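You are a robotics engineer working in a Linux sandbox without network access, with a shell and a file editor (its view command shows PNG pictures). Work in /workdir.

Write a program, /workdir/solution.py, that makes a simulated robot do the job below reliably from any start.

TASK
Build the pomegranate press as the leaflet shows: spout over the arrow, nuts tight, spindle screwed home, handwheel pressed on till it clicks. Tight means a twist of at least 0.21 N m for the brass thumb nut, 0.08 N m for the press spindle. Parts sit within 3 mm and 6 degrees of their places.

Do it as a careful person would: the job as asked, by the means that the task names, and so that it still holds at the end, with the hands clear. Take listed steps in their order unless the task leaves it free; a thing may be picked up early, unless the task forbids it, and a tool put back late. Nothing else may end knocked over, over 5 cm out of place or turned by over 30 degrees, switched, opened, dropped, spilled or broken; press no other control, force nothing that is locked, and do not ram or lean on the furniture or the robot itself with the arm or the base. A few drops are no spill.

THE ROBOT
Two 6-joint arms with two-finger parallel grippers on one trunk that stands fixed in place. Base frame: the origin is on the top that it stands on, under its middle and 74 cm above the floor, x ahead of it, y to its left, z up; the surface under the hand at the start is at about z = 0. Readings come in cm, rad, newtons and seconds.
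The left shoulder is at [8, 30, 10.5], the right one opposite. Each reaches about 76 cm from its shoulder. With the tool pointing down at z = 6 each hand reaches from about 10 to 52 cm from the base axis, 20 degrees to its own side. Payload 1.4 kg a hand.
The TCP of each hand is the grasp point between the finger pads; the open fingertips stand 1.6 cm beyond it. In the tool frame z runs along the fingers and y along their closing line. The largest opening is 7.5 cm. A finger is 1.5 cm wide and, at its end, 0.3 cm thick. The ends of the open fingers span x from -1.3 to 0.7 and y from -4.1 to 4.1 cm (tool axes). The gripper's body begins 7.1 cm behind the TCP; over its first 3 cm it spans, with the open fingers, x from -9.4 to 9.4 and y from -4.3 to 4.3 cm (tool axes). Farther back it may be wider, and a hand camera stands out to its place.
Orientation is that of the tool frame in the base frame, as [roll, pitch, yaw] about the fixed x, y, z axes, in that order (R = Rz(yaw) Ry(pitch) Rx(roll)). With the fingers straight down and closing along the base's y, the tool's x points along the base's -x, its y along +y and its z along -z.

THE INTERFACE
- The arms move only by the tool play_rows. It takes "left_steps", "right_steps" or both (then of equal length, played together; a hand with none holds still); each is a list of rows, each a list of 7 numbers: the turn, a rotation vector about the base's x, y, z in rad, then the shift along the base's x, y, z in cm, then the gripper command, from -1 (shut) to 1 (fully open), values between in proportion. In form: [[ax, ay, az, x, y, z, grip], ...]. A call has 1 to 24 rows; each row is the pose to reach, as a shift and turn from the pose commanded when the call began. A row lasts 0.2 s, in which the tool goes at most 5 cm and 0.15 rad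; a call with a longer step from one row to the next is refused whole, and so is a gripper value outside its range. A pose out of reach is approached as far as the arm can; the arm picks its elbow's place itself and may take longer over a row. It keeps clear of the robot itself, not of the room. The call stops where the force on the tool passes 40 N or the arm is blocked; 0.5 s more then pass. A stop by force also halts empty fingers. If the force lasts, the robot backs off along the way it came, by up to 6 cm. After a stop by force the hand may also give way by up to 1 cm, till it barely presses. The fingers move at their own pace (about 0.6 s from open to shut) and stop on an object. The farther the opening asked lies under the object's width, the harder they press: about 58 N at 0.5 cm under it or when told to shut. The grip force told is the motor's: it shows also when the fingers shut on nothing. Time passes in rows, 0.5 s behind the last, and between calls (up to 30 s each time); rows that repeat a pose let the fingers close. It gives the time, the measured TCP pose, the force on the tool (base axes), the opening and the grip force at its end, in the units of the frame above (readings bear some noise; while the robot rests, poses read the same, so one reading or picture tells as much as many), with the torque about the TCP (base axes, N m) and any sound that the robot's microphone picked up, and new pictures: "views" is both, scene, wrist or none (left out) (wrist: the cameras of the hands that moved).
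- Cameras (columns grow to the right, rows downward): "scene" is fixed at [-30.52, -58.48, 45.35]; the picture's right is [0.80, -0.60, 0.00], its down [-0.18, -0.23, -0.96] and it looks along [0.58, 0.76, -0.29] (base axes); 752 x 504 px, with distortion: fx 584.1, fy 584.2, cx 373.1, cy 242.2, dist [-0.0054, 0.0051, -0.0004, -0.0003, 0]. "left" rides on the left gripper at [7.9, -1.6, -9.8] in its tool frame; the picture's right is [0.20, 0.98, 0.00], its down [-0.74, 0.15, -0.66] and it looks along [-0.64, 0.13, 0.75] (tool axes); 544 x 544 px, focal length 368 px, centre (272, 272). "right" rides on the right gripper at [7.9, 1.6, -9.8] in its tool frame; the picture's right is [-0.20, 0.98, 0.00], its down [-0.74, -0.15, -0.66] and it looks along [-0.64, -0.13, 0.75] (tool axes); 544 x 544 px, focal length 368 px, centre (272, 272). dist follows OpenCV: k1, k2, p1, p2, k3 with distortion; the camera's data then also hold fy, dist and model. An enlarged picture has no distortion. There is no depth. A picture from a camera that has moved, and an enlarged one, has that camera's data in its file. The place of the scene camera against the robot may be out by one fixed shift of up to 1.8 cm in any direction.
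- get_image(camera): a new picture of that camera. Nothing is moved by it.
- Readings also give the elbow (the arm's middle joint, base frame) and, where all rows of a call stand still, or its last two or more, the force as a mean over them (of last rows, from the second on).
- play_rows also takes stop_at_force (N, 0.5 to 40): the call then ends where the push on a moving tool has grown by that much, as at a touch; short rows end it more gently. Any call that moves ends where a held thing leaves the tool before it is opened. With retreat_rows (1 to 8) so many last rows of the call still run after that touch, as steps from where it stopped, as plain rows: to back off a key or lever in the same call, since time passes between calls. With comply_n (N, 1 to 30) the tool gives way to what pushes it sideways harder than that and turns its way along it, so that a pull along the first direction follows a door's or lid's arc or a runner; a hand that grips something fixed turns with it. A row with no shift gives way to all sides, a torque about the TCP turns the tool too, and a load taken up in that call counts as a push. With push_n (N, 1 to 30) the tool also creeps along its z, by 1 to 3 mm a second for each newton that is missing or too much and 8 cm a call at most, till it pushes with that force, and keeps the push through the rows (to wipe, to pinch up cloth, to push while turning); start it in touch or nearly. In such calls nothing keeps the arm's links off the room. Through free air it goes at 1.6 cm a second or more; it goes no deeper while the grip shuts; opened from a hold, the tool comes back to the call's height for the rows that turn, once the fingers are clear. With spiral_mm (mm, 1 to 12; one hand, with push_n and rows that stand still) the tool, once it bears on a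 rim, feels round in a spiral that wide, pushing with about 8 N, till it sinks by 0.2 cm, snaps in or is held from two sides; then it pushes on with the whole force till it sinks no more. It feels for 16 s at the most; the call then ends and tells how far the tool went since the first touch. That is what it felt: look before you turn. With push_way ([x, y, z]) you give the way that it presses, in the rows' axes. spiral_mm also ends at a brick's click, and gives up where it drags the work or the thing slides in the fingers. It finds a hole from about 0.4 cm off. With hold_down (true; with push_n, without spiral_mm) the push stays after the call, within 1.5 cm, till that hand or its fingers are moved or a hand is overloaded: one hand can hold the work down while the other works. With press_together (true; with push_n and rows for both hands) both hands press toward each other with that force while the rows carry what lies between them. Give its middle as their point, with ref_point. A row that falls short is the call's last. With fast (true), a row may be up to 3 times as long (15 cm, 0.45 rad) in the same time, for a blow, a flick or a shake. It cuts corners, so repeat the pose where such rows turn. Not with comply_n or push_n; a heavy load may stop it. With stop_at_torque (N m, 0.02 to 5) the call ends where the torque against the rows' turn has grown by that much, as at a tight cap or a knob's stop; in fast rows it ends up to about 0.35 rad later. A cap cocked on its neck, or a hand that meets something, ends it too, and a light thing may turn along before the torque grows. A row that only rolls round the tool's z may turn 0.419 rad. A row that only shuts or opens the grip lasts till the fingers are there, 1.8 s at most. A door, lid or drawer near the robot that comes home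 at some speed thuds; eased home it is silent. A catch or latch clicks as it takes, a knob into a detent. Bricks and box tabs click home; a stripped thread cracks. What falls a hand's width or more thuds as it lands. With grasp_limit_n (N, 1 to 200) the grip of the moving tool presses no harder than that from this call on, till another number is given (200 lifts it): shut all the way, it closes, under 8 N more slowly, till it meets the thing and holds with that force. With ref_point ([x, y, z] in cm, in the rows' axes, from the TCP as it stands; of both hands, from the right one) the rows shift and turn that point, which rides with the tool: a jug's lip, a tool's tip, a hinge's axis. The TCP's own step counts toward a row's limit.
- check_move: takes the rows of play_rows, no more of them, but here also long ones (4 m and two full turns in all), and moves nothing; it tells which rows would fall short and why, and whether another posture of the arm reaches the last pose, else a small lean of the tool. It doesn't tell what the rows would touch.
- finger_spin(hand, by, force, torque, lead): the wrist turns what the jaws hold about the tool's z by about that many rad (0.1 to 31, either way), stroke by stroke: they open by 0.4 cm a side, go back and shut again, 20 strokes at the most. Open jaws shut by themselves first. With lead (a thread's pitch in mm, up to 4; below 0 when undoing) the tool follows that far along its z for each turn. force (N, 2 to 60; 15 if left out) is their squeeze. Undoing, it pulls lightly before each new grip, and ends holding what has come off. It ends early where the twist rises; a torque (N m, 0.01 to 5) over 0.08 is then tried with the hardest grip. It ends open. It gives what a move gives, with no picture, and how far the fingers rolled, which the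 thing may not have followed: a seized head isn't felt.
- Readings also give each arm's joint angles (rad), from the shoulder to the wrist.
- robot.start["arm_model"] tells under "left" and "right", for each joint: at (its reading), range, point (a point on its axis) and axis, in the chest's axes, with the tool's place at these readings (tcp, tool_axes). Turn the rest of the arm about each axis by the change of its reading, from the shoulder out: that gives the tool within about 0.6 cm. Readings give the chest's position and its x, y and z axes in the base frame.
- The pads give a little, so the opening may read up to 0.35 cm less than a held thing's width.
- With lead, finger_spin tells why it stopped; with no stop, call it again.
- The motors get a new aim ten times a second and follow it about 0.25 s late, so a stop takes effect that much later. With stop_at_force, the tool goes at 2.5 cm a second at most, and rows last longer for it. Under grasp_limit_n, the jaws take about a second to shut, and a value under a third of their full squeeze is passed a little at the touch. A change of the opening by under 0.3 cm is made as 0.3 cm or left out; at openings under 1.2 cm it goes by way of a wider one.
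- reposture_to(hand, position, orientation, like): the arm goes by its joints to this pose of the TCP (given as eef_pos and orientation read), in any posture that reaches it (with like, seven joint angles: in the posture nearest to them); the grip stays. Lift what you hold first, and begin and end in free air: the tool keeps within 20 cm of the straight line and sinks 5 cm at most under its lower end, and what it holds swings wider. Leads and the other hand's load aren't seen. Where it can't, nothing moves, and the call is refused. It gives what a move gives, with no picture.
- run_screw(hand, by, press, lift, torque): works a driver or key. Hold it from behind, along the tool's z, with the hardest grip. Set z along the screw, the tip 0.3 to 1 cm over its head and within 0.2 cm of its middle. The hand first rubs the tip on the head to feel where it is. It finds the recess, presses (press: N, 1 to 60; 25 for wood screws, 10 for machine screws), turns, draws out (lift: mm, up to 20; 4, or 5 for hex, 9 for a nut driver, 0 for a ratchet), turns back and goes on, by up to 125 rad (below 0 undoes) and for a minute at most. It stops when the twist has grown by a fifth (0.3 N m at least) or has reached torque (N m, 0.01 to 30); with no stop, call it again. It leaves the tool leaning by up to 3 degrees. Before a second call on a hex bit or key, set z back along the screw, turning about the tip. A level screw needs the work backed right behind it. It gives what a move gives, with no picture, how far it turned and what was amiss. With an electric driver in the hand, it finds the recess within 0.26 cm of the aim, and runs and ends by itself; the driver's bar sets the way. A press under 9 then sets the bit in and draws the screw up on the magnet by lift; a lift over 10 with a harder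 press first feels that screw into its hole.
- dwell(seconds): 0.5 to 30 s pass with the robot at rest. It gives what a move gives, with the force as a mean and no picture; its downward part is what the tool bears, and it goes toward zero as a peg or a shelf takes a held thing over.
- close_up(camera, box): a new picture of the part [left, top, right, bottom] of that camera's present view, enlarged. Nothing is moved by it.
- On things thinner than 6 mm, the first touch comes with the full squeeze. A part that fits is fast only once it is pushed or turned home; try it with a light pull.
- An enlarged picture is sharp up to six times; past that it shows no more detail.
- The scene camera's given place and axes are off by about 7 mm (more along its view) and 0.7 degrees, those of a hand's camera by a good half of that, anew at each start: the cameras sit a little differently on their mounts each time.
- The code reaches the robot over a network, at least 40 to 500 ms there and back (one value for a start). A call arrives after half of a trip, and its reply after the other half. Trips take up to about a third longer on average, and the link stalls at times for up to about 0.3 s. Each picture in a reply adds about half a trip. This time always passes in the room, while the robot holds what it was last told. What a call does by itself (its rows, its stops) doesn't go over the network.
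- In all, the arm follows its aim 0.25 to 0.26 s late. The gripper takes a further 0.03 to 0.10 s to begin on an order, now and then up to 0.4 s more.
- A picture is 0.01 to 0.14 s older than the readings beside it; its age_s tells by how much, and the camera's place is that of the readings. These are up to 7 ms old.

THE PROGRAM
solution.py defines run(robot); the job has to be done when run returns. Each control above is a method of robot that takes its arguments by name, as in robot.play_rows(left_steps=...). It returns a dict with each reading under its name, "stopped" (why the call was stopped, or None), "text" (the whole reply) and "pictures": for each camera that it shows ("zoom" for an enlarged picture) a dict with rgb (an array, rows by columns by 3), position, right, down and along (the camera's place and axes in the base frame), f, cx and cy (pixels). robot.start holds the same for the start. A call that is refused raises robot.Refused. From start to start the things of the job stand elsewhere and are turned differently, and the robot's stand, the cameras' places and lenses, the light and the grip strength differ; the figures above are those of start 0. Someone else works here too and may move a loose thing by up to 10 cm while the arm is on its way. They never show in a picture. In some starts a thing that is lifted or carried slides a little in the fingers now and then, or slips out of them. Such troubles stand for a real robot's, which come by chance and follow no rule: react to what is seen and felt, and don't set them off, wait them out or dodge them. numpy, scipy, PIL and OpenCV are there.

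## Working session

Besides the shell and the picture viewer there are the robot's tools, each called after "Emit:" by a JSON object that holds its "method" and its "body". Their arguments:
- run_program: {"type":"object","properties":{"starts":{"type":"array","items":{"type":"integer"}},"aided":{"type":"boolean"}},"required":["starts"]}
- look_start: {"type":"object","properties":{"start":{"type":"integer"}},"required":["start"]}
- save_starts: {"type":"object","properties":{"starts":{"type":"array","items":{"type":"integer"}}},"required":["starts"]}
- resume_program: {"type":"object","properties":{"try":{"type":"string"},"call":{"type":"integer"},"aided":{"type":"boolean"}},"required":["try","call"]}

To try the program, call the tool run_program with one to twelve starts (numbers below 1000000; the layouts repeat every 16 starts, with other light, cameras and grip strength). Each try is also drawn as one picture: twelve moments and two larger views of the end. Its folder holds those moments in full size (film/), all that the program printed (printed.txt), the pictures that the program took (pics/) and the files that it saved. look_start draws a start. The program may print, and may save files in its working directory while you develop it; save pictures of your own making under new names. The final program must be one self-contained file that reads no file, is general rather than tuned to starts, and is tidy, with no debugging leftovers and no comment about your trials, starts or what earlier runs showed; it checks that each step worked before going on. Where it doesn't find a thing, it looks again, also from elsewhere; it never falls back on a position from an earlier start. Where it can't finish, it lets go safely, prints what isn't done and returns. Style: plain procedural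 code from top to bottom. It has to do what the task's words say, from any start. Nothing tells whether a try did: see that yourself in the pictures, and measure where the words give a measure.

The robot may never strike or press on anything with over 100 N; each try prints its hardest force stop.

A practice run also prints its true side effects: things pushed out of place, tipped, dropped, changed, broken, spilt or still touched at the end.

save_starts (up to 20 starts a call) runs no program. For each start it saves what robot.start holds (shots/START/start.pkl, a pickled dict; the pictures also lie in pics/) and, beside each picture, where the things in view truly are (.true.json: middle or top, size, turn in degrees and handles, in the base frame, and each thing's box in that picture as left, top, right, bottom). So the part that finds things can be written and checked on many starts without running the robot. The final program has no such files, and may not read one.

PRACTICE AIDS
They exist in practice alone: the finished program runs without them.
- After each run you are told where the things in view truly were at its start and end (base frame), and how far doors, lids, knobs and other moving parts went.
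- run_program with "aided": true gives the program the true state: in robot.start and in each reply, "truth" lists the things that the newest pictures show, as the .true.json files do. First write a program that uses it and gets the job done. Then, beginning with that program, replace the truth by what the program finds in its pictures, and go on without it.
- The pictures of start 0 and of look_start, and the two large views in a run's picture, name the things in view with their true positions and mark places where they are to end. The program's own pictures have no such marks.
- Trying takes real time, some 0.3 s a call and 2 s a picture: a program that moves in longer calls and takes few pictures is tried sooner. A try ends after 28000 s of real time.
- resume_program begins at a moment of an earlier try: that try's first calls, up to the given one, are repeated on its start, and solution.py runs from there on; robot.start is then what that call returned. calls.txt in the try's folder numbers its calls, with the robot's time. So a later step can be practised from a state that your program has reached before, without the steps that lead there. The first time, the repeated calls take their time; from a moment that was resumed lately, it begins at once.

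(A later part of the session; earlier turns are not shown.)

```bash
cd /workdir && cat src/7_*
```

```text
# ---------------------------------------------------------------- planning a move

PLAY = 0.28     # the least gap between an open finger and the part


def grasp_costs(side, thing, pose, grasps, rise):
    """What it costs to hold a thing at this pose, for each grasp and each turn that leaves the thing alike.

    The cost is infinite where the hand cannot come straight down there from rise above.
    """
    kind, (widths, costs) = KINDS[thing["kind"]], np.transpose([grasp[1:] for grasp in grasps])
    tools = pose @ kind["alike"] @ np.array([grasp[0] for grasp in grasps])[:, None]
    joints = joints_for(side, shift(z=np.array([0, 1.5, rise / 2 + 0.75, rise]))[:, None, None] @ tools)
    room = joint_room(joints).min(0)
    least = -0.15 if thing["hand"] else 0.12
    gaps = np.where(room > 0.2 * least + 0.03, 3.0, least)
    for width in set(widths):
        for level in joints:
            open_ = (gaps > least) & (widths == width)[:, None]
            if open_.any():
                own = gaps_to(kind["solids"], pose, *arm_balls(side, level[open_], width + 2 * PLAY))
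                gaps[open_] = np.min([gaps[open_], own + 3 * own.clip(0), clearance(side, level[open_], width + 2 * PLAY, None, [thing])], 0)
    reach = norm(pose[:2, 3] - [6, 30 * SIDES[side]])
    costs = costs[:, None] + 0.25 / (gaps + 0.1).clip(0.03) + 0.05 / room.clip(0.01) + 0.3 * (reach / 45) ** 2
    costs = np.where(gaps > least, costs, np.inf)
    if thing["kind"] == "stave" and rise > 3.5:         # if need be, it passes low between its neighbours
        costs = np.minimum(costs, grasp_costs(side, thing, pose, grasps, 3.5) + 4)
    return costs


def goal_costs(side, thing, goal, grasps):
    """As grasp_costs, for a thing's place in the press."""
    fitting = FITTINGS[thing["kind"]]
    costs = grasp_costs(side, thing, goal @ shift(z=fitting["drop"]), grasps, fitting["rise"])
    for lean in (-20, -12, 12, 20) if thing["kind"] == "bar" else ():      # its holes let it go on leaning
        costs = np.minimum(costs, grasp_costs(side, thing, goal @ turn(0, lean * DEG), grasps, fitting["rise"]) + abs(lean) / 5)
    return costs


def free_spots(thing):
    """Roomy spots of the table among the kit's parts: near the thing, before each arm and between the arms."""
    spots = np.array(round_the_base(range(-32, 35, 2), range(-16, 19, 2))) + [0, 0, 1]
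    size = np.array([KINDS[thing["kind"]]["radius"] + 2])
    room = np.min([gaps_to(solids, at, spots[:, None], size) for solids, at in obstacles([thing])], 0)
    room += np.min([norm(spots[:, :2] - [6, 30 * sign], axis=1) - 22 for sign in SIDES.values()], 0).clip(max=0)
    wishes = (pose_of(thing)[:2, 3], (34, 30), (34, 0), (34, -30))
    return spots[np.unique([np.argmax(room - 0.2 * norm(spots[:, :2] - wish, axis=1)) for wish in wishes])]


def stopovers(thing):
    """Poses in which a thing could be put down."""
    kind, poses = KINDS[thing["kind"]], []
    rests = [rest for rest in kind["rests"][thing["kind"] == "spindle":] if thing["kind"] != "plunger" or rest[2, 2] > 0.9]
    for place in free_spots(thing):
        for rest in rests:
            yaws = 1 if kind["folds"] > 4 and abs(rest[2, 2]) > 0.9 else 8 // min(kind["folds"], 2) * (1 + (kind["folds"] > 4))
            for yaw in np.arange(yaws) * 45 * DEG:
                pose = shift(*place[:2]) @ turn(2, yaw) @ shift(*-carry(rest, kind["middle"][None])[0, :2]) @ rest
                centres = carry(pose, kind["balls"][None, :, :3])
                if min(gaps_to(solids, at, centres, kind["balls"][:, 3]) for solids, at in obstacles([thing])) > 0.6:
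                    poses.append(pose)
    return poses


def taking_costs(thing):
    return np.array([grasp_costs(side, thing, thing["pose"], GRASPS[thing["kind"]], FITTINGS[thing["kind"]]["lift"])
                     for side in SIDES])


def giving_costs(thing, goal):
    return np.array([goal_costs(side, thing, goal, GRASPS[thing["kind"]]).min(1) for side in SIDES])


def plan(thing, goal):
    """Chooses the hand, the grasp and the thing's turn for it, and a stopover if one grasp won't do.

    Without a goal the thing is only to be put aside.
    """
    grasps, rise, taking = GRASPS[thing["kind"]], FITTINGS[thing["kind"]]["lift"], taking_costs(thing)
    if not np.isfinite(taking).any():
        raise Trouble("the hand cannot get at the " + thing["kind"])
    options = [(np.full(taking.shape, np.inf), None)]
    if goal is not None:
        giving = giving_costs(thing, goal)
        options = [(taking + giving[..., None], None)]
    if goal is None or options[0][0].min() > taking.min() + giving.min() + 3:
        for stop in stopovers(thing):
            there = np.array([grasp_costs(side, thing, stop, grasps, rise).min(1) for side in SIDES])
            options.append((taking + there[..., None] + (0 if goal is None else (there + giving).min()), stop))
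    costs, stop = min(options, key=lambda option: option[0].min())
    if not np.isfinite(costs).any():
        raise Trouble("no grasp takes the " + thing["kind"] + " to its place")
    side, grasp, alike = np.unravel_index(np.argmin(costs), costs.shape)
    note("plan", thing["kind"], side, costs.min(), taking.min(), "grasp", untwist(grasps[grasp][0] @ DOWN), stop is not None and stop[:3, 3])  #DBG
    return list(SIDES)[side], grasps[grasp], KINDS[thing["kind"]]["alike"][alike], stop


def handiest(kind, goal):
    """Of the loose things of a kind, the one that is easiest to bring to the goal."""
    things = [thing for thing in THINGS if thing["kind"] == kind and not thing["placed"]]
    giving = giving_costs(things[0], goal)[..., None]
    takings = [taking_costs(thing) if not thing["lost"] else np.inf * giving for thing in things]
    return things[np.argmin([min((taking + giving).min(), taking.min() + 50) for taking in takings])]


def filling_order(kind, anchor, places):
    """Sorts places so that the hand gets at each: the one that is easiest among all the others comes last."""
    thing, places, order = things_of(kind)[0], list(places), []
    while places:
        costs = []
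        for place in places:
            WORLD["keep_out"] = [piece for other in places if other is not place
                                 for piece in moved_by(KINDS[kind]["solids"], anchor["pose"] @ other)]
            costs.append(giving_costs(thing, anchor["pose"] @ place).min())
        note("order", np.array(costs))  #DBG
        order.insert(0, places.pop(np.argmin(costs)))
    WORLD["keep_out"] = []
    return order


def headroom(side, tool, opening, load, least):
    """The lowest height over a tool pose, from least on, at which hand and load are well clear."""
    heights = np.arange(least, least + 12, 0.5)
    joints = joints_for(side, shift(z=heights) @ tool)
    count = max(1, np.argmin(np.r_[joint_room(joints) > 0.03, False]))
    gaps = clearance(side, np.nan_to_num(joints[:count]), opening, load)
    count = np.argmin(np.r_[gaps > min(gaps[0], 0.3) - 0.15, False])
    return heights[np.argmax(gaps[:count].clip(max=1.6) - 0.05 * heights[:count])]


def widest_opening(side, thing, tool, width, most):
    """The widest opening, with a play of at most so much, that leaves the fingers room on their other side too."""
    joints = joints_for(side, shift(z=np.array([0, 1.0, 2.5])) @ tool)
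    joints, kind = joints[joint_room(joints) > -0.1], KINDS[thing["kind"]]

    def room(play):
        own = gaps_to(kind["solids"], pose_of(thing) if not thing["hand"] else tool @ thing["pose"],
                      *arm_balls(side, joints, width + 2 * play))
        return np.minimum(own, clearance(side, joints, width + 2 * play, None, [thing])).min(initial=3) + 0.2 * play

    return width + 2 * max(np.arange(0.2, most + 0.01, 0.05), key=room)


# ---------------------------------------------------------------- taking and giving

def relabel(thing, alike):
    """Describes a thing by another of its frames that leave it alike."""
    tie(thing, thing["pose"] @ alike, adjoint(inv(alike)) @ own_rates(thing["first"]), thing["hand"])


def slip(thing, scale):
    """Covariance of a held thing's sliding and turning between the pads."""
    rates = adjoint(inv(thing["pose"])) * np.array([0, 2 * DEG, 0, 0.1, 0, 0.1]) * scale
    return rates @ rates.T


def square_up(thing, kept):
    """The pads keep a held thing square between them: only a share of its skew is kept."""
    keep, frame = np.array([kept, 1, kept, 1, kept, 1]), adjoint(inv(thing["pose"]))
    pose = twist(untwist(thing["pose"] @ thing["grasp"]) * keep) @ inv(thing["grasp"])
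    tie(thing, pose, frame * keep @ inv(frame) @ own_rates(thing["first"]), thing["hand"])
    loosen(thing, frame * (1 - keep ** 2) * np.repeat([0.6 * DEG, 0.025], 3) ** 2 @ frame.T)


def watch_load(side):
    """Takes a picture and follows the held thing, even if it has slid; raises if the fingers are empty."""
    thing = ARMS[side]["load"]
    if ARMS[side]["opening"] < thing["width"] - min(0.6, 0.75 * thing["width"]):
        ARMS[side]["load"] = None
        thing.update(pose=pose_of(thing), hand=None, lost=True)
        raise Trouble("the " + thing["kind"] + " has slipped out of the fingers")
    square_up(thing, 0.6)
    shot = observe(side, thing, slip(thing, 0.25))
    return shot["there"] or fit_thing(shot, thing, slip(thing, 5))


def come_down_on(side, thing, grasp, alike):
    """Brings the open fingers round a thing, correcting by pictures."""
    relabel(thing, alike)
    offset, width, _ = grasp
    opening = widest_opening(side, thing, thing["pose"] @ offset, width, 1.0)
    height = headroom(side, thing["pose"] @ offset, opening, None, 3.0)
    travel(side, joints_for(side, leaned(side, shift(z=height) @ thing["pose"] @ offset)), opening)
    if not observe(side, thing, spread_of(thing["pose"], 0.3, 3, 0.2, 0.02))["there"]:
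        thing["doubt"] = True
        raise Trouble("the " + thing["kind"] + " is not where it was")
    for height in [lower for lower in (4.0, 2.0) if lower < height - 0.9]:
        settle(side, shift(z=height) @ thing["pose"] @ offset, 0.2)
        observe(side, thing)
    settle(side, leaned(side, shift(z=height - 0.3) @ thing["pose"] @ offset), 0.1)
    settle(side, thing["pose"] @ offset, 0.12, 0.7)
    observe(side, thing)
    settle(side, thing["pose"] @ offset, 0.12, 0.7)
    note("before grip", untwist(inv(tool_at(side)) @ thing["pose"] @ offset))  #DBG


def pick(side, thing, grasp, alike):
    """Grips a thing and lifts it."""
    offset, width, _ = grasp
    come_down_on(side, thing, grasp, alike)
    grip(side, thing, grasp)
    glide(side, shift(z=2.2) @ tool_at(side), 0.6, touch=True)
    fade_wobble(side, 0.8)
    ARMS[side]["lead_cov"][:, 0, 0] += (0.3 * DEG) ** 2
    watch_load(side)
    note("in hand", untwist(thing["pose"] @ offset), ARMS[side]["opening"])  #DBG
    glide(side, shift(z=headroom(side, tool_at(side), width, load_of(side), 0.5)) @ tool_at(side))


def grip(side, thing, grasp):
    """Shuts the fingers on a thing, which may nudge it and its neighbours."""
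    offset, width, _ = grasp
    frame = inv(tool_at(side)) @ thing["pose"]
    rates = own_rates(thing["first"]) - adjoint(inv(frame)) @ hand_rates(side, ARMS[side]["joints"])
    if not width - min(0.6, 0.75 * width) < set_grip(side, 0) < width + 0.5:
        set_grip(side, width + 2 * PLAY)
        thing["doubt"] = True
        raise Trouble("the fingers have not got the " + thing["kind"])
    for other in THINGS:
        if not other["placed"] and not other["fixed"] and other["kind"] != "base" and norm(other["pose"] - thing["pose"], axis=0)[3] < 15:
            loosen(other, spread_of(other["pose"], 0.2, 0.5, 0.05, 0.01))
    tie(thing, frame, rates, side)
    thing.update(grasp=offset, width=width)
    square_up(thing, 0)
    loosen(thing, slip(thing, 0.6))
    ARMS[side]["load"] = thing


def release(side, anchor, offset):
    """Opens the fingers over a thing's place and lifts the hand clear."""
    thing = ARMS[side]["load"]
    opening = widest_opening(side, thing, tool_at(side), thing["width"], 0.7)
    set_grip(side, opening)
    ARMS[side]["load"] = None
    tie(thing, anchor["pose"] @ offset, adjoint(inv(offset)) @ own_rates(anchor["first"]))
    loosen(thing, spread_of(thing["pose"], 2, 3, 0.15, 0.15))
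    lift_clear(side)


def leaned(side, pose, hold=np.eye(4)):
    """A pose, leaned by as little as brings it within the wrist's reach; hold carries it to the tool."""
    poses = pose @ np.array([turn(axis, sign * lean * DEG) for lean in np.arange(0, 20, 0.5) for axis in (0, 1) for sign in (1, -1)])
    return poses[np.argmax(joint_room(joints_for(side, poses @ hold)).clip(max=0.022))]


def tool_for(side, pose):
    """The tool pose that brings the held thing to a pose, or leans it there."""
    hold = inv(ARMS[side]["load"]["pose"])
    return leaned(side, pose, hold) @ hold


def lift_clear(side):
    """Lifts the hand straight up till it is clear of what it has been at."""
    height = headroom(side, tool_at(side), ARMS[side]["opening"], load_of(side), 2.0)
    glide(side, leaned(side, shift(z=height) @ tool_at(side)), 0.9, touch=True)


def error_of(thing, goal):
    """The thing's twist from its goal, in the goal's frame."""
    errors = untwist(inv(goal) @ pose_of(thing) @ KINDS[thing["kind"]]["alike"])
    error = errors[np.argmin(norm(errors[:, :3], axis=1))]
    return error * [1, 1, KINDS[thing["kind"]]["folds"] != ROUND, 1, 1, 1]


def line_up(side, anchor, offset, within):
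    """Brings the held thing to a pose against the anchor, looking and correcting till it is that near."""
    thing = ARMS[side]["load"]
    for _ in range(3):
        settle(side, tool_for(side, anchor["pose"] @ offset), within, 0.8, thing["pose"][:3, 3])
        watch_load(side)
        error = error_of(thing, tool_for(side, anchor["pose"] @ offset) @ thing["pose"])
        note("line up", error[:3] / DEG, error[3:], true_near(thing))  #DBG
        if norm(error[3:5]) < 1.3 * within and abs(error[5]) < 0.2 and norm(error[:3]) < 1.5 * DEG:
            break


def come_over(side, anchor, offset, costs, entry):
    """Carries the held thing to just over its place; gives the place in the turn that suits the hand."""
    thing = ARMS[side]["load"]
    if not np.isfinite(costs).any():
        raise Trouble("the " + thing["kind"] + " sits badly in the hand")
    offset = offset @ KINDS[thing["kind"]]["alike"][np.argmin(costs)]
    height = headroom(side, anchor["pose"] @ offset @ inv(thing["pose"]), thing["width"], load_of(side), entry + 1.2)
    travel(side, joints_for(side, tool_for(side, anchor["pose"] @ shift(z=height) @ offset)))
    watch_load(side)
    line_up(side, anchor, shift(z=height) @ offset, 0.15)
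    line_up(side, anchor, shift(z=entry + 0.35) @ offset, 0.07)
    return offset


def sink(side, anchor, offset, depth):
    """Lowers the held thing to its place and aims depth beyond it; gives how high it has stayed."""
    thing = ARMS[side]["load"]
    glide(side, tool_for(side, anchor["pose"] @ shift(z=-depth) @ offset), 0.3, touch=True)
    error = error_of(thing, anchor["pose"] @ offset)
    note("sink", depth, error[:3] / DEG, error[3:], true_near(thing), last(side))  #DBG
    return error[5]


def feel_round(side, anchor, offset, radius):
    """Presses the held thing lightly on the rim that it bears on and circles outward; gives how high it has stayed."""
    thing, parts = ARMS[side]["load"], np.linspace(0, 1, 44)
    height = error_of(thing, anchor["pose"] @ offset)[5]
    tool = tool_for(side, anchor["pose"] @ shift(z=height - 0.5) @ offset)
    radii, angles = radius * np.minimum(parts * 1.2 + 0.1, (1 - parts) * 8).clip(max=1), parts * 8 * np.pi
    moves = shift(radii * np.cos(angles), radii * np.sin(angles)) @ turn(2, 2 * DEG * np.sin(0.7 * angles) * (parts < 0.9))
    play(side, joints_for(side, tool @ thing["pose"] @ moves @ inv(thing["pose"])))
    error = error_of(thing, anchor["pose"] @ offset)
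    note("feel", radius, error[:3] / DEG, error[3:], true_near(thing))  #DBG
    return error[5]


def spiral_in(side, anchor, offset):
    """Lets the robot's own search find the hole from the rim; gives how high the held thing has stayed."""
    thing = ARMS[side]["load"]
    send_rows(side, [ARMS[side]["command"]] * 2, push_n=3, push_way=[0, 0, -1], spiral_mm=6)
    resync(side)
    error = error_of(thing, anchor["pose"] @ offset)
    note("spiral", error[:3] / DEG, error[3:], true_near(thing), last(side))  #DBG
    return error[5]


def insert(side, anchor, offset):
    """Lowers the held thing as far as it goes by itself, feeling for the way in where it bears on a rim."""
    thing = ARMS[side]["load"]
    fitting = FITTINGS[thing["kind"]]
    offset, entry = shift(z=fitting["drop"]) @ offset, fitting["entry"] - fitting["drop"]
    mouth = max(entry - 0.7, 0)
    for radius in fitting["searches"]:
        height = sink(side, anchor, shift(z=mouth) @ offset, 0.1) + mouth
        if height > mouth + 0.3:
            height = feel_round(side, anchor, offset, radius) if radius else spiral_in(side, anchor, offset)
        if mouth + 0.45 > height > 0:
            height = sink(side, anchor, offset, 0.3)
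            if height > 0.2 and radius:
                height = min(feel_round(side, anchor, offset, radius), sink(side, anchor, offset, 0.5))
        if height < 0.42:
            sink(side, anchor, shift(z=height) @ offset, 0)
            return
        loosen(thing, slip(thing, 1))
        glide(side, leaned(side, shift(z=entry + 0.5 - height) @ tool_at(side)), 0.6, touch=True)
        line_up(side, anchor, shift(z=entry + 0.35) @ offset, 0.07)
    raise Trouble("the " + thing["kind"] + " does not go into its place")


# ---------------------------------------------------------------- screwing

def turning_grasp(thing):
    """The hand, the grasp and the thing's turn for it that allow the longest stroke."""
    grasps = [(offset, width + 1.5, cost) for offset, width, cost in GRASPS[thing["kind"]]]
    costs = np.array([grasp_costs(side, thing, thing["pose"], grasps, 2.0) for side in SIDES])
    going, steps = np.isfinite(costs), np.ones(costs.shape)
    for step in range(1, 12):
        going = going & np.isfinite(np.roll(costs, step, -1)) & np.isfinite(np.roll(costs, -step, -1))
        steps += going
    if not np.isfinite(costs).any():
        raise Trouble("the hand cannot get at the " + thing["kind"])
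    side, grasp, alike = np.unravel_index(np.argmin(0.3 * costs + 20 / steps.clip(max=6)), costs.shape)
    note("turning", side, untwist(grasps[grasp][0] @ DOWN), steps[side, grasp, alike])  #DBG
    return list(SIDES)[side], GRASPS[thing["kind"]][grasp], KINDS[thing["kind"]]["alike"][alike]


def turning_room(side, thing, offset, opening):
    """The angles about a thing's axis between which the open hand can swing, clockwise from the first."""
    angles = np.arange(-36, 37) * 5 * DEG
    joints = joints_for(side, thing["pose"] @ shift(z=0.3) @ turn(2, angles) @ offset)
    gaps = clearance(side, np.nan_to_num(joints), opening, None, [thing])
    free = (joint_room(joints) > 0.06) & (gaps > min(gaps[36] - 0.15, 0.8))
    ends = np.flatnonzero(np.diff(np.r_[False, free, False])).reshape(-1, 2) - [0, 1]
    if not len(ends):
        raise Trouble("the hand has no room to turn the " + thing["kind"])
    last, first = angles[ends[np.argmin(np.abs(ends.mean(1) - 36) - np.diff(ends)[:, 0] / 2)]]
    return first, max(last, first - 165 * DEG)


def angle_round(side, thing, offset):
    """How far the hand has gone round a thing's axis."""
    frame = inv(thing["pose"]) @ tool_at(side) @ inv(offset)
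    return np.arctan2(frame[1, 0], frame[0, 0])


def swing(side, thing, offset, end, heights, step=0.13, **options):
    """Takes the hand round a thing's axis to an angle, passing through these heights over its grasp."""
    start = angle_round(side, thing, offset)
    count = int(abs(end - start) / step) + 2
    speed = np.minimum(np.minimum(np.arange(count) + 1, np.arange(count)[::-1] + 1), 2.0)
    parts = np.cumsum(speed) / speed.sum()
    heights = np.interp(parts, np.linspace(0, 1, len(heights)), heights)
    tools = thing["pose"] @ shift(z=heights) @ turn(2, start + (end - start) * parts) @ offset
    return play(side, joints_for(side, tools), **options)["stopped"]


def stroke(side, thing, grasp, torque, firmly):
    """Swings back, looks, grips a threaded thing and turns it clockwise till the twist has risen to torque.

    Gives the angle that it was turned by, and whether the twist has ended the stroke.
    """
    offset, width, _ = grasp
    set_grip(side, width + 2.4)
    if ARMS[side]["astray"]:
        resync(side)
    first, last = turning_room(side, thing, offset, width + 2.4)
    swing(side, thing, offset, first, (0.1, 0.25, 0.25, 0))
    if not observe(side, thing, spread_of(thing["pose"], 0.3, 0, 0.02, 0.08))["there"] and thing["misses"] > 2:
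        thing["doubt"] = True
        raise Trouble("the " + thing["kind"] + " is not to be seen between the fingers")
    settle(side, leaned(side, thing["pose"] @ turn(2, first) @ offset), 0.2, 0.7)
    if abs(set_grip(side, 0, grasp_limit_n=200 if firmly else 20) - width) > 0.5:
        raise Trouble("the fingers have not got the " + thing["kind"])
    start, lead = angle_round(side, thing, offset), FITTINGS[thing["kind"]]["thread"] / (2 * np.pi)
    note("shut", true_near(thing), globals()["last"](side))  #DBG
    stopped = swing(side, thing, offset, last, (-0.15, -0.15 - lead * (start - last)), 0.04 if firmly else 0.13,
                    stop_at_torque=torque)
    turned = start - angle_round(side, thing, offset)
    thing["pose"] = thing["pose"] @ shift(z=-lead * turned)
    note("stroke", LOG[-1]["r"].get("t"), thing["pose"][2, 3], "room", first / DEG, last / DEG, "turned", turned / DEG, stopped, true_near(thing), globals()["last"](side))  #DBG
    return turned, bool(stopped)
```

```bash
cd /workdir && cat dev/hooks.py dev/mk.py dev/e7.py dev/e9.py dev/e10.py dev/off.py tmp/s10.py dev/ed.py; ls runs
```

```text
import pickle, time, traceback, copy
LOG = []
USUAL = ('taken', 't', 'stopped', 'text', 'pictures', 'truth')
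NOTES = []
CANDS = []
def note(*a):
    with np.printoptions(precision=2, suppress=True, linewidth=200):
        NOTES.append('%d: ' % (len(LOG) + OFFSET[0]) + ' '.join(('%.2f' % x if isinstance(x, (float, np.floating)) else str(x)) for x in a))
class Spy:
    def __init__(s, robot): s.r = robot; s.start = robot.start; s.Refused = robot.Refused
    def __getattr__(s, name):
        def f(**kw):
            r = getattr(s.r, name)(**kw)
            LOG.append(dict(name=name, kw=kw, r={k: (v if k != 'pictures' else {a: {c: d for c, d in b.items() if c != 'rgb'} for a, b in v.items()}) for k, v in r.items() if k != 'text' or r.get('stopped') or 'out of reach' in v}))
            if r.get('stopped'): note('STOP', name, r['stopped'])
            for k in r:
                if k not in USUAL and not k.startswith(('left_', 'right_', 'chest')) and 'allow a turn' not in k: note('SAYS', k, r[k])
            return r
        return f
def hooked(inner):
    def run(robot):
        t0 = time.process_time()
        try: inner(Spy(robot))
        except Exception: print(traceback.format_exc()[-300:]); NOTES.append(traceback.format_exc()); dump('crash')
        print('calls', len(LOG), 'cpu %.0f' % (time.process_time() - t0))
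        pickle.dump(dict(log=LOG, offset=OFFSET[0], start={k: (v if k != 'pictures' else {a: {c: d for c, d in b.items() if c != 'rgb'} for a, b in v.items()}) for k, v in robot.start.items()}), open('log.pkl', 'wb'))
        open('notes.txt', 'w').write('\n'.join(NOTES) + '\n')
    return run
SHOW = dict(on=True, dir='.')
def show(shot, name=None):
    note('fits', ' '.join('%s%s:%.2f/%d/%.1f' % ('' if t else '!', k[:5], f['share'], f['count'], f['surprise']) for k, t, f in shot.get('fits', [])))
    if not SHOW['on']: return
    im = cv2.resize(shot['colours'].clip(0, 255).astype(np.uint8)[..., ::-1], None, fx=1.5, fy=1.5, interpolation=cv2.INTER_CUBIC)
    for k, t, f in shot.get('fits', []):
        for (u, v), g in zip(f['pixels'], f['there']):
            cv2.circle(im, (int(((u + .5) * 1.5 - .5) * 16), int(((v + .5) * 1.5 - .5) * 16)), 14, ((0, 255, 0) if t else (0, 255, 255)) if g > 0.5 else ((255, 160, 0) if t else (255, 0, 255)), -1, cv2.LINE_AA, 4)
    cv2.imwrite('%s/v%04d.jpg' % (SHOW['dir'], len(LOG) + OFFSET[0]), im, [cv2.IMWRITE_JPEG_QUALITY, 88])
NAME={'juice pan':'pan','basket floor':'floor','oak stave':'stave','basket hoop':'hoop','pressing plunger':'plunger','crossbar':'bar','washer':'washer','brass thumb nut':'nut','press spindle':'spindle','handwheel':'wheel','parts board':'block','stave block':'rack','press base':'base'}
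def truth(*kinds):
    for e in LOG[::-1]:
        if e['r'].get('truth'):
            note('TRUTH', '; '.join('%s %s y%s t%s'%(NAME.get(t['name'],t['name']),t.get('centre'),t.get('yaw'),t.get('tilt')) for t in e['r'].get('truth') or [] if NAME.get(t['name']) in kinds)); return
def dump(tag=''):
    import os
    name='state%04d.pkl'%(len(LOG)+OFFSET[0]); note('DUMP',name,tag)
    pickle.dump(dict(THINGS=THINGS, ARMS={s:{k:v for k,v in a.items() if k!='views'} for s,a in ARMS.items()}, WORLD={k:v for k,v in WORLD.items() if k!='robot'}, tag=tag), open(name,'wb'))
OFFSET=[0]
def restore(robot, blob, call):
    import base64, zlib
    d=pickle.loads(zlib.decompress(base64.b64decode(blob))); OFFSET[0]=call
    THINGS[:]=d['THINGS']; ARMS.update(d['ARMS']); WORLD.update(d['WORLD'],robot=robot)
    for t in THINGS: t.setdefault('fixed',False); t.setdefault('misses',0)
    for t in things_of('room'):
        t['lost']=True; t['kind']='wall'; b=things_of('base')[0]
        for k,o in (('wall',shift(y=42.3)),('leaflet',shift(-1.2,22.6)),('housing',shift(51.6,12.4))): attach(b,k,o,(0,0,0,0))['fixed']=True
def listing():
    note('THINGS','; '.join('%s%s %.1f %.1f %.1f a%.0f%s'%('LOST ' if t['lost'] else '',t['kind'],*middle_of(t['kind'],pose_of(t)),np.degrees(np.arctan2(t['pose'][1,0],t['pose'][0,0])),' L' if t['pose'][2,2]<0.9 else '') for t in THINGS if t['kind'] not in('stave','washer','wall')), 'pics', sum(e['name']=='get_image' for e in LOG))
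def true_near(thing):
    for e in LOG[::-1]:
        if isinstance(e, dict) and e['r'].get('truth'):
            p=middle_of(thing['kind'],pose_of(thing)); ts=[t for t in e['r']['truth'] if NAME.get(t['name'])==thing['kind']]
            if not ts: return ''
            t=min(ts,key=lambda t: norm(p-t['centre'])); return 'T%s y%s t%s'%(t['centre'],t.get('yaw'),t.get('tilt'))
    return ''
def resume(robot):
    import base64, zlib
    def miss(blob):
        d=pickle.loads(zlib.decompress(base64.b64decode(blob))); s=robot.start
        if 'left_eef_pos' in s: return sum(norm(forward(k,d['ARMS'][k]['joints'])[:3,3]-s[k+'_eef_pos']) for k in SIDES)
        return min(norm((forward(k,d['ARMS'][k]['joints'])@MOUNT[k])[:3,3]+d['ARMS'][k]['origin']-p['position']) for k,p in s['pictures'].items() if k in SIDES)
    blob,call=min(RESUME,key=lambda r:miss(r[0])); restore(robot,blob,call); note('resumed',call,miss(blob)); return call
def vacant(kind, anchor, places): return [p for p in places if not any(t['placed'] and norm(error_of(t, anchor['pose'] @ p)[3:]) < 1 for t in things_of(kind))]
def last(side): r=[e['r'] for e in LOG if 'left_force' in e['r']][-1]; return 'F%s M%s w%s'%(r[side+'_force'],r[side+'_ft_torque'],r[side+'_gripper_width'])
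"""mk.py dev|final|EXPERIMENT [run call]...: concatenates src/*.py (+dev hooks, +saved states) into solution.py"""
import sys,glob,base64,zlib
text=''.join(open(f).read() for f in sorted(glob.glob('/workdir/src/[0-9]*.py')))
if sys.argv[1]=='final':
    text=''.join(l for l in text.splitlines(True) if '#DBG' not in l)
else:
    text+='\n'+open('/workdir/dev/hooks.py').read()+'\n'
    text+='RESUME=%r\n'%[(base64.b64encode(zlib.compress(open('/workdir/runs/%s/state%04d.pkl'%(r,int(c)),'rb').read())).decode(),int(c)) for r,c in zip(sys.argv[2::2],sys.argv[3::2])]
    if sys.argv[1]!='dev': text+=open(sys.argv[1]).read()
    text+='\nrun = hooked(run)\n'
open('/workdir/solution.py','w').write(text); compile(text,'solution.py','exec'); print(len(text.splitlines()),'lines')
def run(robot):
    if RESUME: restore(robot, *RESUME)
    else:
        begin(robot)
        try: survey()
        finally: listing(); dump('survey')
    base, pan, floor, hoop, plunger, bar = (things_of(k)[0] for k in ('base', 'pan', 'floor', 'hoop', 'plunger', 'bar'))
    persist(set_in, pan, base, shift(z=4))
    persist(set_in, floor, pan, shift(z=0.3))
    def vacant(kind, anchor, places): return [p for p in places if not any(t['placed'] and norm(error_of(t, anchor['pose'] @ p)[3:]) < 1 for t in things_of(kind))]
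    for slot in vacant('stave', floor, filling_order('stave', floor, [s @ shift(z=0.45) for s in SLOTS])):
        persist(set_in, handiest('stave', floor['pose'] @ slot), floor, slot)
    persist(set_in, hoop, floor, shift(z=6.5))
    persist(set_in, plunger, floor, shift(z=1.75))
    persist(set_in, bar, base, shift(z=16))
    for post in vacant('washer', base, [p @ shift(z=17.57) for p in POSTS]): persist(set_in, handiest('washer', base['pose'] @ post), base, post)
def screwing(thing, torques):
    side, grasp, alike = turning_grasp(thing)
    come_down_on(side, thing, grasp, alike)
    stops = 0
    for k in range(45):
        turned, stopped = stroke(side, thing, grasp, torques[stops], stops > 0)
        if stopped:
            stops += 1
            if stops == len(torques): break
    set_grip(side, 5.2, grasp_limit_n=200); resync(side); observe(side, thing); note('final', thing['pose'][:3, 3], true_near(thing)); lift_clear(side); thing['placed'] = True; dump(thing['kind'])
def run(robot):
    call = resume(robot)
    base, bar = things_of('base')[0], things_of('bar')[0]
    side = 'left'; thing = ARMS[side]['load']
    post = min([p @ shift(z=18.68) for p in POSTS], key=lambda p: norm((base['pose'] @ p - pose_of(thing))[:3, 3]))
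    offset = min(post @ KINDS['nut']['alike'], key=lambda o: norm(base['pose'] @ o - pose_of(thing)))
    insert(side, base, offset); release(side, base, offset); in_place(side, thing, base, offset); thing['placed'] = True
    screwing(thing, [0.15, 0.2, 0.3, 0.3, 0.45, 0.6])
    post = [p @ shift(z=18.68) for p in POSTS if norm((base['pose'] @ p - thing['pose'])[:2, 3]) > 3][0]
    thing = handiest('nut', base['pose'] @ post)
    persist(set_in, thing, base, post)
    screwing(thing, [0.2, 0.3])
def run(robot):
    begin(robot)
    try: survey()
    finally: listing(); dump('survey')
"""offline: load the source, hooks and a saved state"""
import pickle,glob,sys,os,time,numpy as np,base64,zlib
exec(compile(''.join(open(f).read() for f in sorted(glob.glob('/workdir/src/[0-9]*.py')))+open('/workdir/dev/hooks.py').read(),'all','exec'))
np.set_printoptions(precision=2,suppress=True,linewidth=200)
def load(run,call):
    restore(None,base64.b64encode(zlib.compress(open('/workdir/runs/%s/state%04d.pkl'%(run,call),'rb').read())),call)
class Fake:
    """kinematic stand-in: the arm goes where it is told, pictures confirm everything"""
    Refused=RuntimeError
    def __init__(s): s.T={k:ARMS[k]['command'].copy() for k in SIDES}; s.w={k:ARMS[k]['opening'] for k in SIDES}; s.n=0; s.stop=0
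    def reply(s):
        r=dict(stopped=None,text=''); LOG.append(dict(name='play',r={}))
        for k,T in s.T.items():
            r[k+'_eef_pos']=T[:3,3].copy(); r[k+'_orientation']=Rotation.from_matrix(T[:3,:3]).as_euler('xyz'); r[k+'_gripper_width']=s.w[k]; r[k+'_joint angles']=np.zeros(7)
            r[k+'_force']=r[k+'_ft_torque']=np.zeros(3)
        return r
    def play_rows(s,**kw):
        for k in SIDES:
            if k+'_steps' in kw:
                a=kw[k+'_steps'][-1]; s.n+=len(kw[k+'_steps']); T=s.T[k].copy(); T[:3,:3]=Rotation.from_rotvec(a[:3]).as_matrix()@T[:3,:3]; T[:3,3]+=a[3:6]; s.T[k]=T; s.w[k]=max((a[6]+1)*3.75,s.stop)
        return s.reply()
    def reposture_to(s,**kw): return s.reply()
def fake():
    global observe,grip,learn_lead,fit_thing
    F=WORLD['robot']=Fake(); observe=lambda *a,**k: dict(there=True); learn_lead=lambda *a: None; fit_thing=lambda *a: True
    for a in ARMS.values(): a['lead']=np.zeros((6,2))
    real=grip
    def grip(side,thing,grasp): F.stop=grasp[1]; real(side,thing,grasp)
    real_release=release
    def rel(*a): F.stop=0; real_release(*a)
    globals()['release']=rel
    return F
def shot_at(run,call):
    """lets the next get_image return the picture of that call of a run; gives its camera"""
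    from PIL import Image
    d=pickle.load(open(f'/workdir/runs/{run}/log.pkl','rb')); log=d['log']; off=d.get('offset',0)
    files=[f for f in sorted(glob.glob(f'/workdir/runs/{run}/pics/*.png')) if not os.path.basename(f).startswith('000_')]
    shots=[i for i,e in enumerate(log) if e['r'].get('pictures')]; files=dict(zip(shots[::-1],files[::-1]))
    i=call-1-off; r=log[i]['r']; k=list(r['pictures'])[0]
    for e in log[:i][::-1]:
        if 'left_eef_pos' in e['r']: take_readings(e['r']); break
    class R:
        def get_image(s,camera): return dict(pictures={camera:dict(r['pictures'][k],rgb=np.array(Image.open(files[i]).convert('RGB')))})
    WORLD['robot']=R(); OFFSET[0]=call; LOG[:]=[]; SHOW['dir']='/workdir/tmp'
    return k
exec(open('/workdir/dev/off.py').read())
def state(run): return int(sorted(glob.glob(f'/workdir/runs/{run}/state*.pkl'))[0][-8:-4])
for run in ['017_start32','017_start34']+['021_start%d'%s for s in (19,21,24,25,26,28,29)]:
    load(run,state(run)); NOTES[:]=[]; base=things_of('base')[0]; t0=time.time()
    dx={'25':1.7,'34':3.5,'19':0,'28':0,'26':2}.get(run[-2:],-1.2); things_of('leaflet')[0]['pose']=base['pose']@shift(dx,22.6)
    for k,z in (('pan',4),('floor',4.4),('hoop',10.8),('plunger',6.2),('bar',16)): things_of(k)[0].update(pose=base['pose']@shift(z=z),placed=True)
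    for t,s in zip(things_of('stave'),SLOTS): t.update(pose=base['pose']@shift(z=4.8)@s,placed=True)
    out=[]
    for k,goal in (('nut',POSTS[0]@shift(z=18.68)),('nut',POSTS[1]@shift(z=18.68)),('spindle',shift(z=16.6)),('wheel',shift(z=20.6))):
        ts=[t for t in things_of(k) if not t['placed']]
        if not ts: continue
        t=ts[0]
        try: plan(t,base['pose']@goal)
        except Trouble as e: note('plan TROUBLE',e)
        t.update(pose=base['pose']@goal,placed=True)
        if k=='spindle':
            for z in (16.6,14.6): t['pose']=base['pose']@shift(z=z); turning_grasp(t)
    print(run,'%.0fs'%(time.time()-t0)); print('\n'.join(n for n in NOTES))
def sub(f,a,b,n=1):
    f='/workdir/src/'+[g for g in sorted(__import__('os').listdir('/workdir/src')) if g.startswith(str(f))][0]
    s=open(f).read(); assert s.count(a)>=1,(f,a); open(f,'w').write(s.replace(a,b) if n==0 else s.replace(a,b,n))
def between(f,a,b,new):
    f='/workdir/src/'+[g for g in sorted(__import__('os').listdir('/workdir/src')) if g.startswith(str(f))][0]
    s=open(f).read(); i=s.index(a); j=s.index(b,i) if b else len(s); open(f,'w').write(s[:i]+new+s[j:])
002_start1
003_start9
004_start10
004_start8
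005_start1
005_start10
006_start10
007_start10
007_start20
007_start25
007_start3
008_start0
008_start2
008_start8
009_start0
010_start17
010_start19
010_start21
010_start22
010_start23
010_start25
010_start26
010_start27
010_start28
010_start29
010_start30
010_start31
011_start32
011_start34
011_start40
012_start32
012_start34
013_start32
013_start34
014_start32
014_start34
015_start32
015_start34
016_start32
016_start34
017_start32
017_start34
018_start32
019_start32
020_start32
021_start17
021_start19
021_start20
021_start21
021_start22
021_start23
021_start24
021_start25
021_start26
021_start27
021_start28
021_start29
```

```bash
cd /workdir && ls tmp | head -100; ls -t runs/020_start32 | head -20; tail -30 runs/020_start32/notes.txt | cut -c1-260
```

```text
a.png
a7.py
b.png
c.py
crop.py
f1.pkl
f1.py
f2.pkl
f2.py
f3.pkl
f3.py
f4.pkl
f4.py
finger.pkl
fr.py
fr2.py
l.py
log.pkl
m.jpg
m.png
m0.png
m1.png
m2.png
m3.png
mont.py
notes.txt
ortho.py
out.txt
p1.py
roomfit.py
s1.py
s10.py
s2.py
s3.py
s4.py
s5.py
s6.py
s7.py
s8.py
s9.pkl
s9.py
sp.py
t.py
t1.py
t2.py
t3.py
tb.py
v
v0117.jpg
v0121.jpg
film
notes.txt
log.pkl
printed.txt
state0923.pkl
v0922.jpg
pics
v0917.jpg
v0911.jpg
v0906.jpg
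v0901.jpg
v0896.jpg
v0891.jpg
v0886.jpg
v0881.jpg
v0876.jpg
v0871.jpg
v0866.jpg
v0861.jpg
v0856.jpg
891:   settle [0.07 0.01 0.05] 0.43 [ 0.02  0.01 -0.09 -0.21  0.09  0.03] [0.27 0.55 0.74 0.54 0.49 0.22]
892: shut T[30.0, 18.8, 19.1] y23.0 t0 F[-0.9, 3.3, 0.1] M[-0.14, -0.1, 0.02] w2.65
893: stroke 1756.80 18.21 room 70.00 -60.00 turned 129.11 False T[30.0, 18.8, 19.1] y-111.0 t0 F[-3.2, 0.1, 1.0] M[0.04, 0.0, 0.09] w2.58
896: fits base:0.95/126/0.9 bar:0.84/120/0.8 pan:0.87/79/0.8 floor:0.83/38/0.5 hoop:0.87/115/0.4 plung:0.89/31/0.3 stave:1.00/27/0.3 stave:0.85/29/0.3 stave:0.81/13/0.3 nut:0.94/31/0.3 washe:0.85/33/0.4 washe:0.80/32/0.3 nut:0.98/88/0.2
896:   settle [ 0.03 -0.07  0.03] 0.35 [ 0.02  0.01 -0.09 -0.21  0.09  0.03] [0.27 0.55 0.74 0.54 0.49 0.22]
897: shut T[30.0, 18.8, 19.1] y-111.0 t0 F[0.9, 1.3, -1.0] M[0.06, 0.14, 0.03] w2.65
898: stroke 1773.30 18.16 room 70.00 -60.00 turned 129.50 False T[30.0, 18.8, 19.0] y114.0 t0 F[-0.8, -0.9, 0.6] M[0.05, -0.12, 0.12] w2.58
901: fits base:0.99/129/0.9 bar:0.82/120/1.3 pan:0.88/78/0.6 floor:0.71/35/0.8 hoop:0.89/114/0.4 plung:0.91/31/0.2 stave:1.00/28/0.3 stave:0.85/29/0.2 stave:0.74/13/0.2 nut:0.97/30/0.3 washe:0.85/33/0.8 washe:0.84/29/0.4 nut:0.98/87/0.4
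901:   settle [ 0.05 -0.13  0.03] 0.19 [ 0.02  0.01 -0.09 -0.21  0.09  0.03] [0.27 0.55 0.74 0.54 0.49 0.22]
902: shut T[30.0, 18.8, 19.0] y114.0 t0 F[-0.1, 2.0, 0.1] M[0.08, 0.1, 0.02] w2.66
903: stroke 1789.50 18.11 room 70.00 -60.00 turned 129.21 False T[30.0, 18.8, 19.0] y-18.0 t0 F[-5.0, -1.0, 0.0] M[0.01, -0.11, 0.08] w2.62
906: fits base:0.97/120/1.9 bar:0.82/120/0.8 pan:0.88/76/0.9 floor:0.69/36/0.8 hoop:0.88/114/0.7 plung:0.96/31/0.4 stave:1.00/28/0.3 stave:0.84/29/0.2 stave:0.73/13/0.1 nut:0.96/34/0.2 washe:0.78/31/0.4 washe:0.64/33/0.2 nut:0.95/87/0.6
906:   settle [ 0.16 -0.04  0.04] 0.22 [ 0.02  0.01 -0.09 -0.21  0.09  0.03] [0.27 0.55 0.74 0.54 0.49 0.22]
907: shut T[30.0, 18.8, 19.0] y-18.0 t0 F[-0.6, 3.5, -0.6] M[-0.16, 0.01, -0.08] w2.69
908: stroke 1805.80 18.07 room 70.00 -60.00 turned 129.21 False T[30.0, 18.8, 18.9] y-150.0 t0 F[-3.9, -1.2, -0.1] M[0.13, 0.15, 0.1] w2.66
911: fits base:0.99/124/0.8 bar:0.82/121/0.8 pan:0.85/77/0.6 floor:0.81/37/1.1 hoop:0.87/115/0.4 plung:0.89/31/0.2 stave:1.00/28/0.2 stave:0.87/29/0.3 !stave:0.61/13/0.1 nut:0.98/32/0.3 washe:0.84/31/0.2 washe:0.83/32/0.6 nut:0.93/88/0.4
911:   settle [ 0.11 -0.05 -0.01] 0.51 [ 0.02  0.01 -0.09 -0.21  0.09  0.03] [0.27 0.55 0.74 0.54 0.49 0.22]
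912: shut T[30.0, 18.8, 18.9] y-150.0 t0 F[0.1, 1.2, -0.3] M[-0.2, -0.07, -0.06] w2.72
913: STOP play_rows stopped in row 8 (left hand): the torque grew by the amount asked; the commanded pose is now the measured one
913: SAYS stopped in row 8 (left hand) the torque grew by the amount asked; the commanded pose is now the measured one
913: stroke 1819.60 18.06 room 70.00 -60.00 turned 47.82 stopped in row 8 (left hand): the torque grew by the amount asked; the commanded pose is now the measured one T[30.0, 18.8, 18.9] y161.0 t0 F[-0.6, 0.6, 0.1] M[-0.13, -0.03, -0.1] w2.72
917: fits base:0.98/118/0.9 bar:0.81/120/1.0 pan:0.90/74/0.5 floor:0.89/39/0.7 hoop:0.87/114/0.4 plung:0.93/31/0.3 stave:1.00/28/0.2 stave:0.81/29/0.3 !stave:0.72/13/0.3 nut:0.95/34/0.3 washe:0.84/31/0.4 washe:0.73/35/0.3 nut:0.94/88/0.2
917:   settle [ 0.15 -0.09  0.1 ] 0.50 [ 0.02  0.01 -0.09 -0.21  0.09  0.03] [0.27 0.55 0.74 0.54 0.49 0.22]
918: shut T[30.0, 18.8, 18.9] y161.0 t0 F[0.8, -0.8, 0.5] M[0.18, 0.11, 0.11] w2.62
919: STOP play_rows stopped in row 3 (left hand): the torque grew by the amount asked; the commanded pose is now the measured one
919: SAYS stopped in row 3 (left hand) the torque grew by the amount asked; the commanded pose is now the measured one
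919: stroke 1827.60 18.06 room 70.00 -60.00 turned 3.14 stopped in row 3 (left hand): the torque grew by the amount asked; the commanded pose is now the measured one T[30.0, 18.8, 18.9] y157.0 t0 F[-0.7, 2.2, -0.4] M[0.16, 0.07, 0.03] w2.62
922: fits base:0.98/94/1.3 bar:0.89/137/1.7 pan:0.91/62/0.7 floor:0.81/48/0.6 hoop:0.87/119/0.9 plung:0.90/34/0.4 stave:1.00/28/0.2 stave:0.91/29/0.6 stave:0.74/13/0.1 nut:0.94/58/0.9 washe:0.90/30/0.8 washe:0.85/35/0.7 nut:0.95/87/0.9
922: final [29.71 19.22 18.06] T[30.0, 37.2, 18.9] y115.0 t0
923: DUMP state0923.pkl nut
```

View /workdir/start0/pics/000_scene.png

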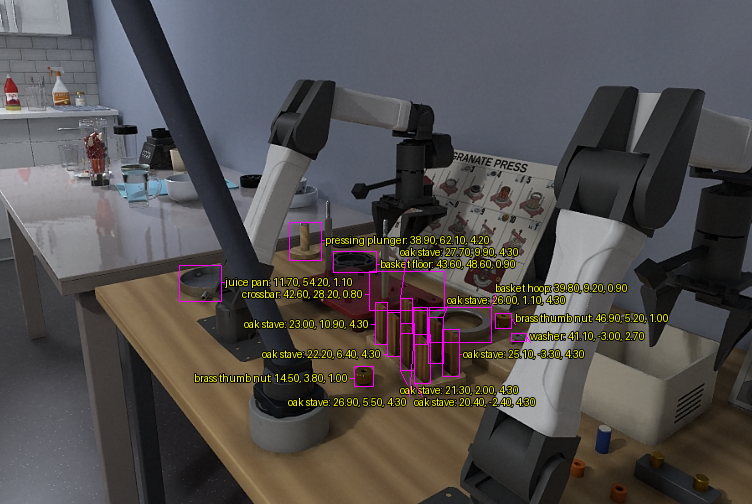

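```bash
cd /workdir && ls runs/002_start1/pics runs/003_start9/pics | head -70; cat tmp/crop.py tmp/mont.py; cat runs/020_start32/printed.txt | tail -30 | cut -c1-300
```

```text
runs/002_start1/pics:
000_left.json
000_left.png
000_right.json
000_right.png
000_scene.json
000_scene.png

runs/003_start9/pics:
000_left.json
000_left.png
000_right.json
000_right.png
000_scene.json
000_scene.png
001_zoom.json
001_zoom.png
002_zoom.json
002_zoom.png
003_zoom.json
003_zoom.png
004_zoom.json
004_zoom.png
005_zoom.json
005_zoom.png
006_zoom.json
006_zoom.png
007_zoom.json
007_zoom.png
008_zoom.json
008_zoom.png
009_zoom.json
009_zoom.png
010_zoom.json
010_zoom.png
"""crop.py out run:call:x,y,z ... : crops round a place in the pictures (raw)"""
import sys
exec(open('/workdir/dev/off.py').read())
from PIL import Image, ImageDraw
def raw(run,call):
    d=pickle.load(open(f'/workdir/runs/{run}/log.pkl','rb')); log=d['log']; off=d.get('offset',0)
    files=[f for f in sorted(glob.glob(f'/workdir/runs/{run}/pics/*.png')) if not os.path.basename(f).startswith('000_')]
    shots=[i for i,e in enumerate(log) if e['r'].get('pictures')]; files=dict(zip(shots[::-1],files[::-1]))
    i=call-1-off; p=list(log[i]['r']['pictures'].values())[0]
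    return Image.open(files[i]).convert('RGB'),p
tiles=[]
for a in sys.argv[3:]:
    run,call,pt=a.split(':'); im,p=raw(run,int(call)); v=np.array(eval(pt),float)-p['position']
    z=v@p['along']; u,w=p['cx']+p['f']*(v@p['right'])/z,p['cy']+p['f']*(v@p['down'])/z; r=float(sys.argv[2])*p['f']/z
    t=im.crop((int(u-r),int(w-r),int(u+r),int(w+r))).resize((330,330),Image.BICUBIC); ImageDraw.Draw(t).text((3,3),run[-2:]+':'+call+' d%.0f'%z,fill='yellow'); tiles.append(t)
o=Image.new('RGB',(330*4,330*((len(tiles)+3)//4)))
for k,t in enumerate(tiles): o.paste(t,(k%4*330,k//4*330))
o.save(sys.argv[1])
import sys
from PIL import Image, ImageDraw
def mont(files,out,cols,scale=1.0,labels=None):
    ims=[Image.open(f).convert('RGB') if isinstance(f,str) else Image.fromarray(f) for f in files]
    ims=[im.resize((int(im.width*scale),int(im.height*scale)),Image.LANCZOS) for im in ims]
    w=max(i.width for i in ims);h=max(i.height for i in ims)
    rows=(len(ims)+cols-1)//cols
    M=Image.new('RGB',(w*cols,h*rows))
    for k,im in enumerate(ims):
        d=ImageDraw.Draw(im); d.text((4,4),labels[k] if labels else (files[k][-40:] if isinstance(files[k],str) else str(k)),fill=(255,255,0))
        M.paste(im,(k%cols*w,k//cols*h))
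    M.save(out)
if __name__=='__main__':
    mont(sys.argv[4:],sys.argv[1],int(sys.argv[2]),float(sys.argv[3]))
calls 274 cpu 20
```

```bash
cd /workdir && python tmp/mont.py tmp/m.png 4 0.4 runs/003_start9/pics/0*_zoom.png; python -c "
from PIL import Image; print(Image.open('/workdir/tmp/m.png').size)"
```

```text
(1200, 603)
```

View /workdir/tmp/m.png

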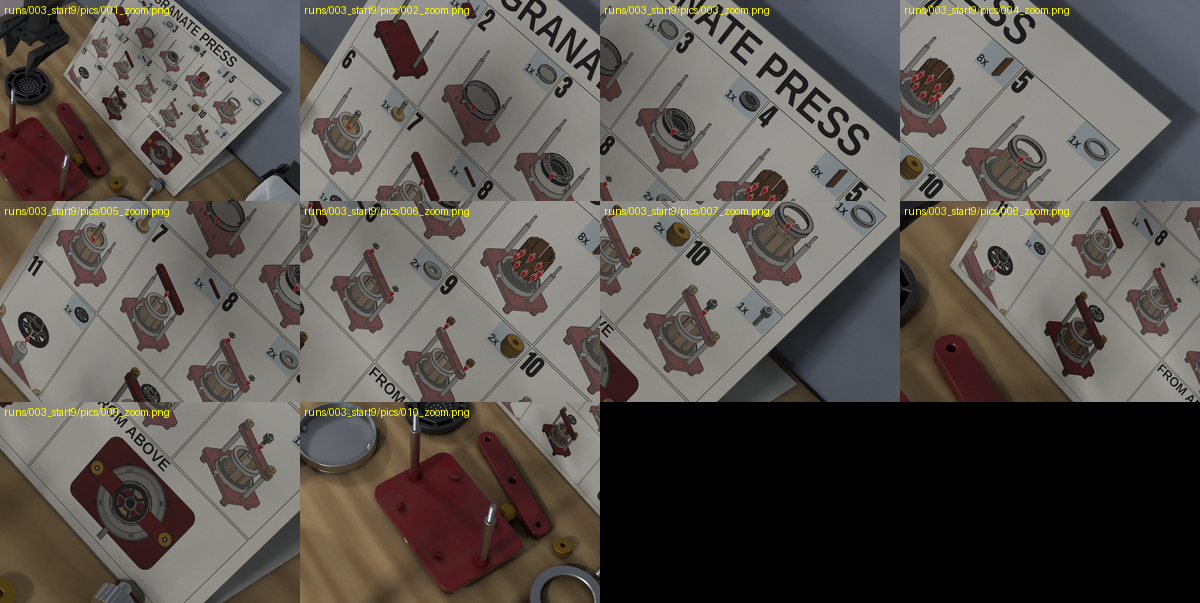

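```bash
cd /workdir && python -c "
from PIL import Image
a=Image.open('runs/003_start9/pics/008_zoom.png'); b=Image.open('runs/003_start9/pics/005_zoom.png'); c=Image.open('runs/003_start9/pics/009_zoom.png')
o=Image.new('RGB',(1260,420))
o.paste(a.crop((230,200,480,450)).resize((420,420),Image.BICUBIC),(0,0)); o.paste(b.crop((0,220,250,470)).resize((420,420),Image.BICUBIC),(420,0)); o.paste(c.crop((160,80,500,420)).resize((420,420),Image.BICUBIC),(840,0)); o.save('tmp/m.png')"
```

```text
(no output)
```

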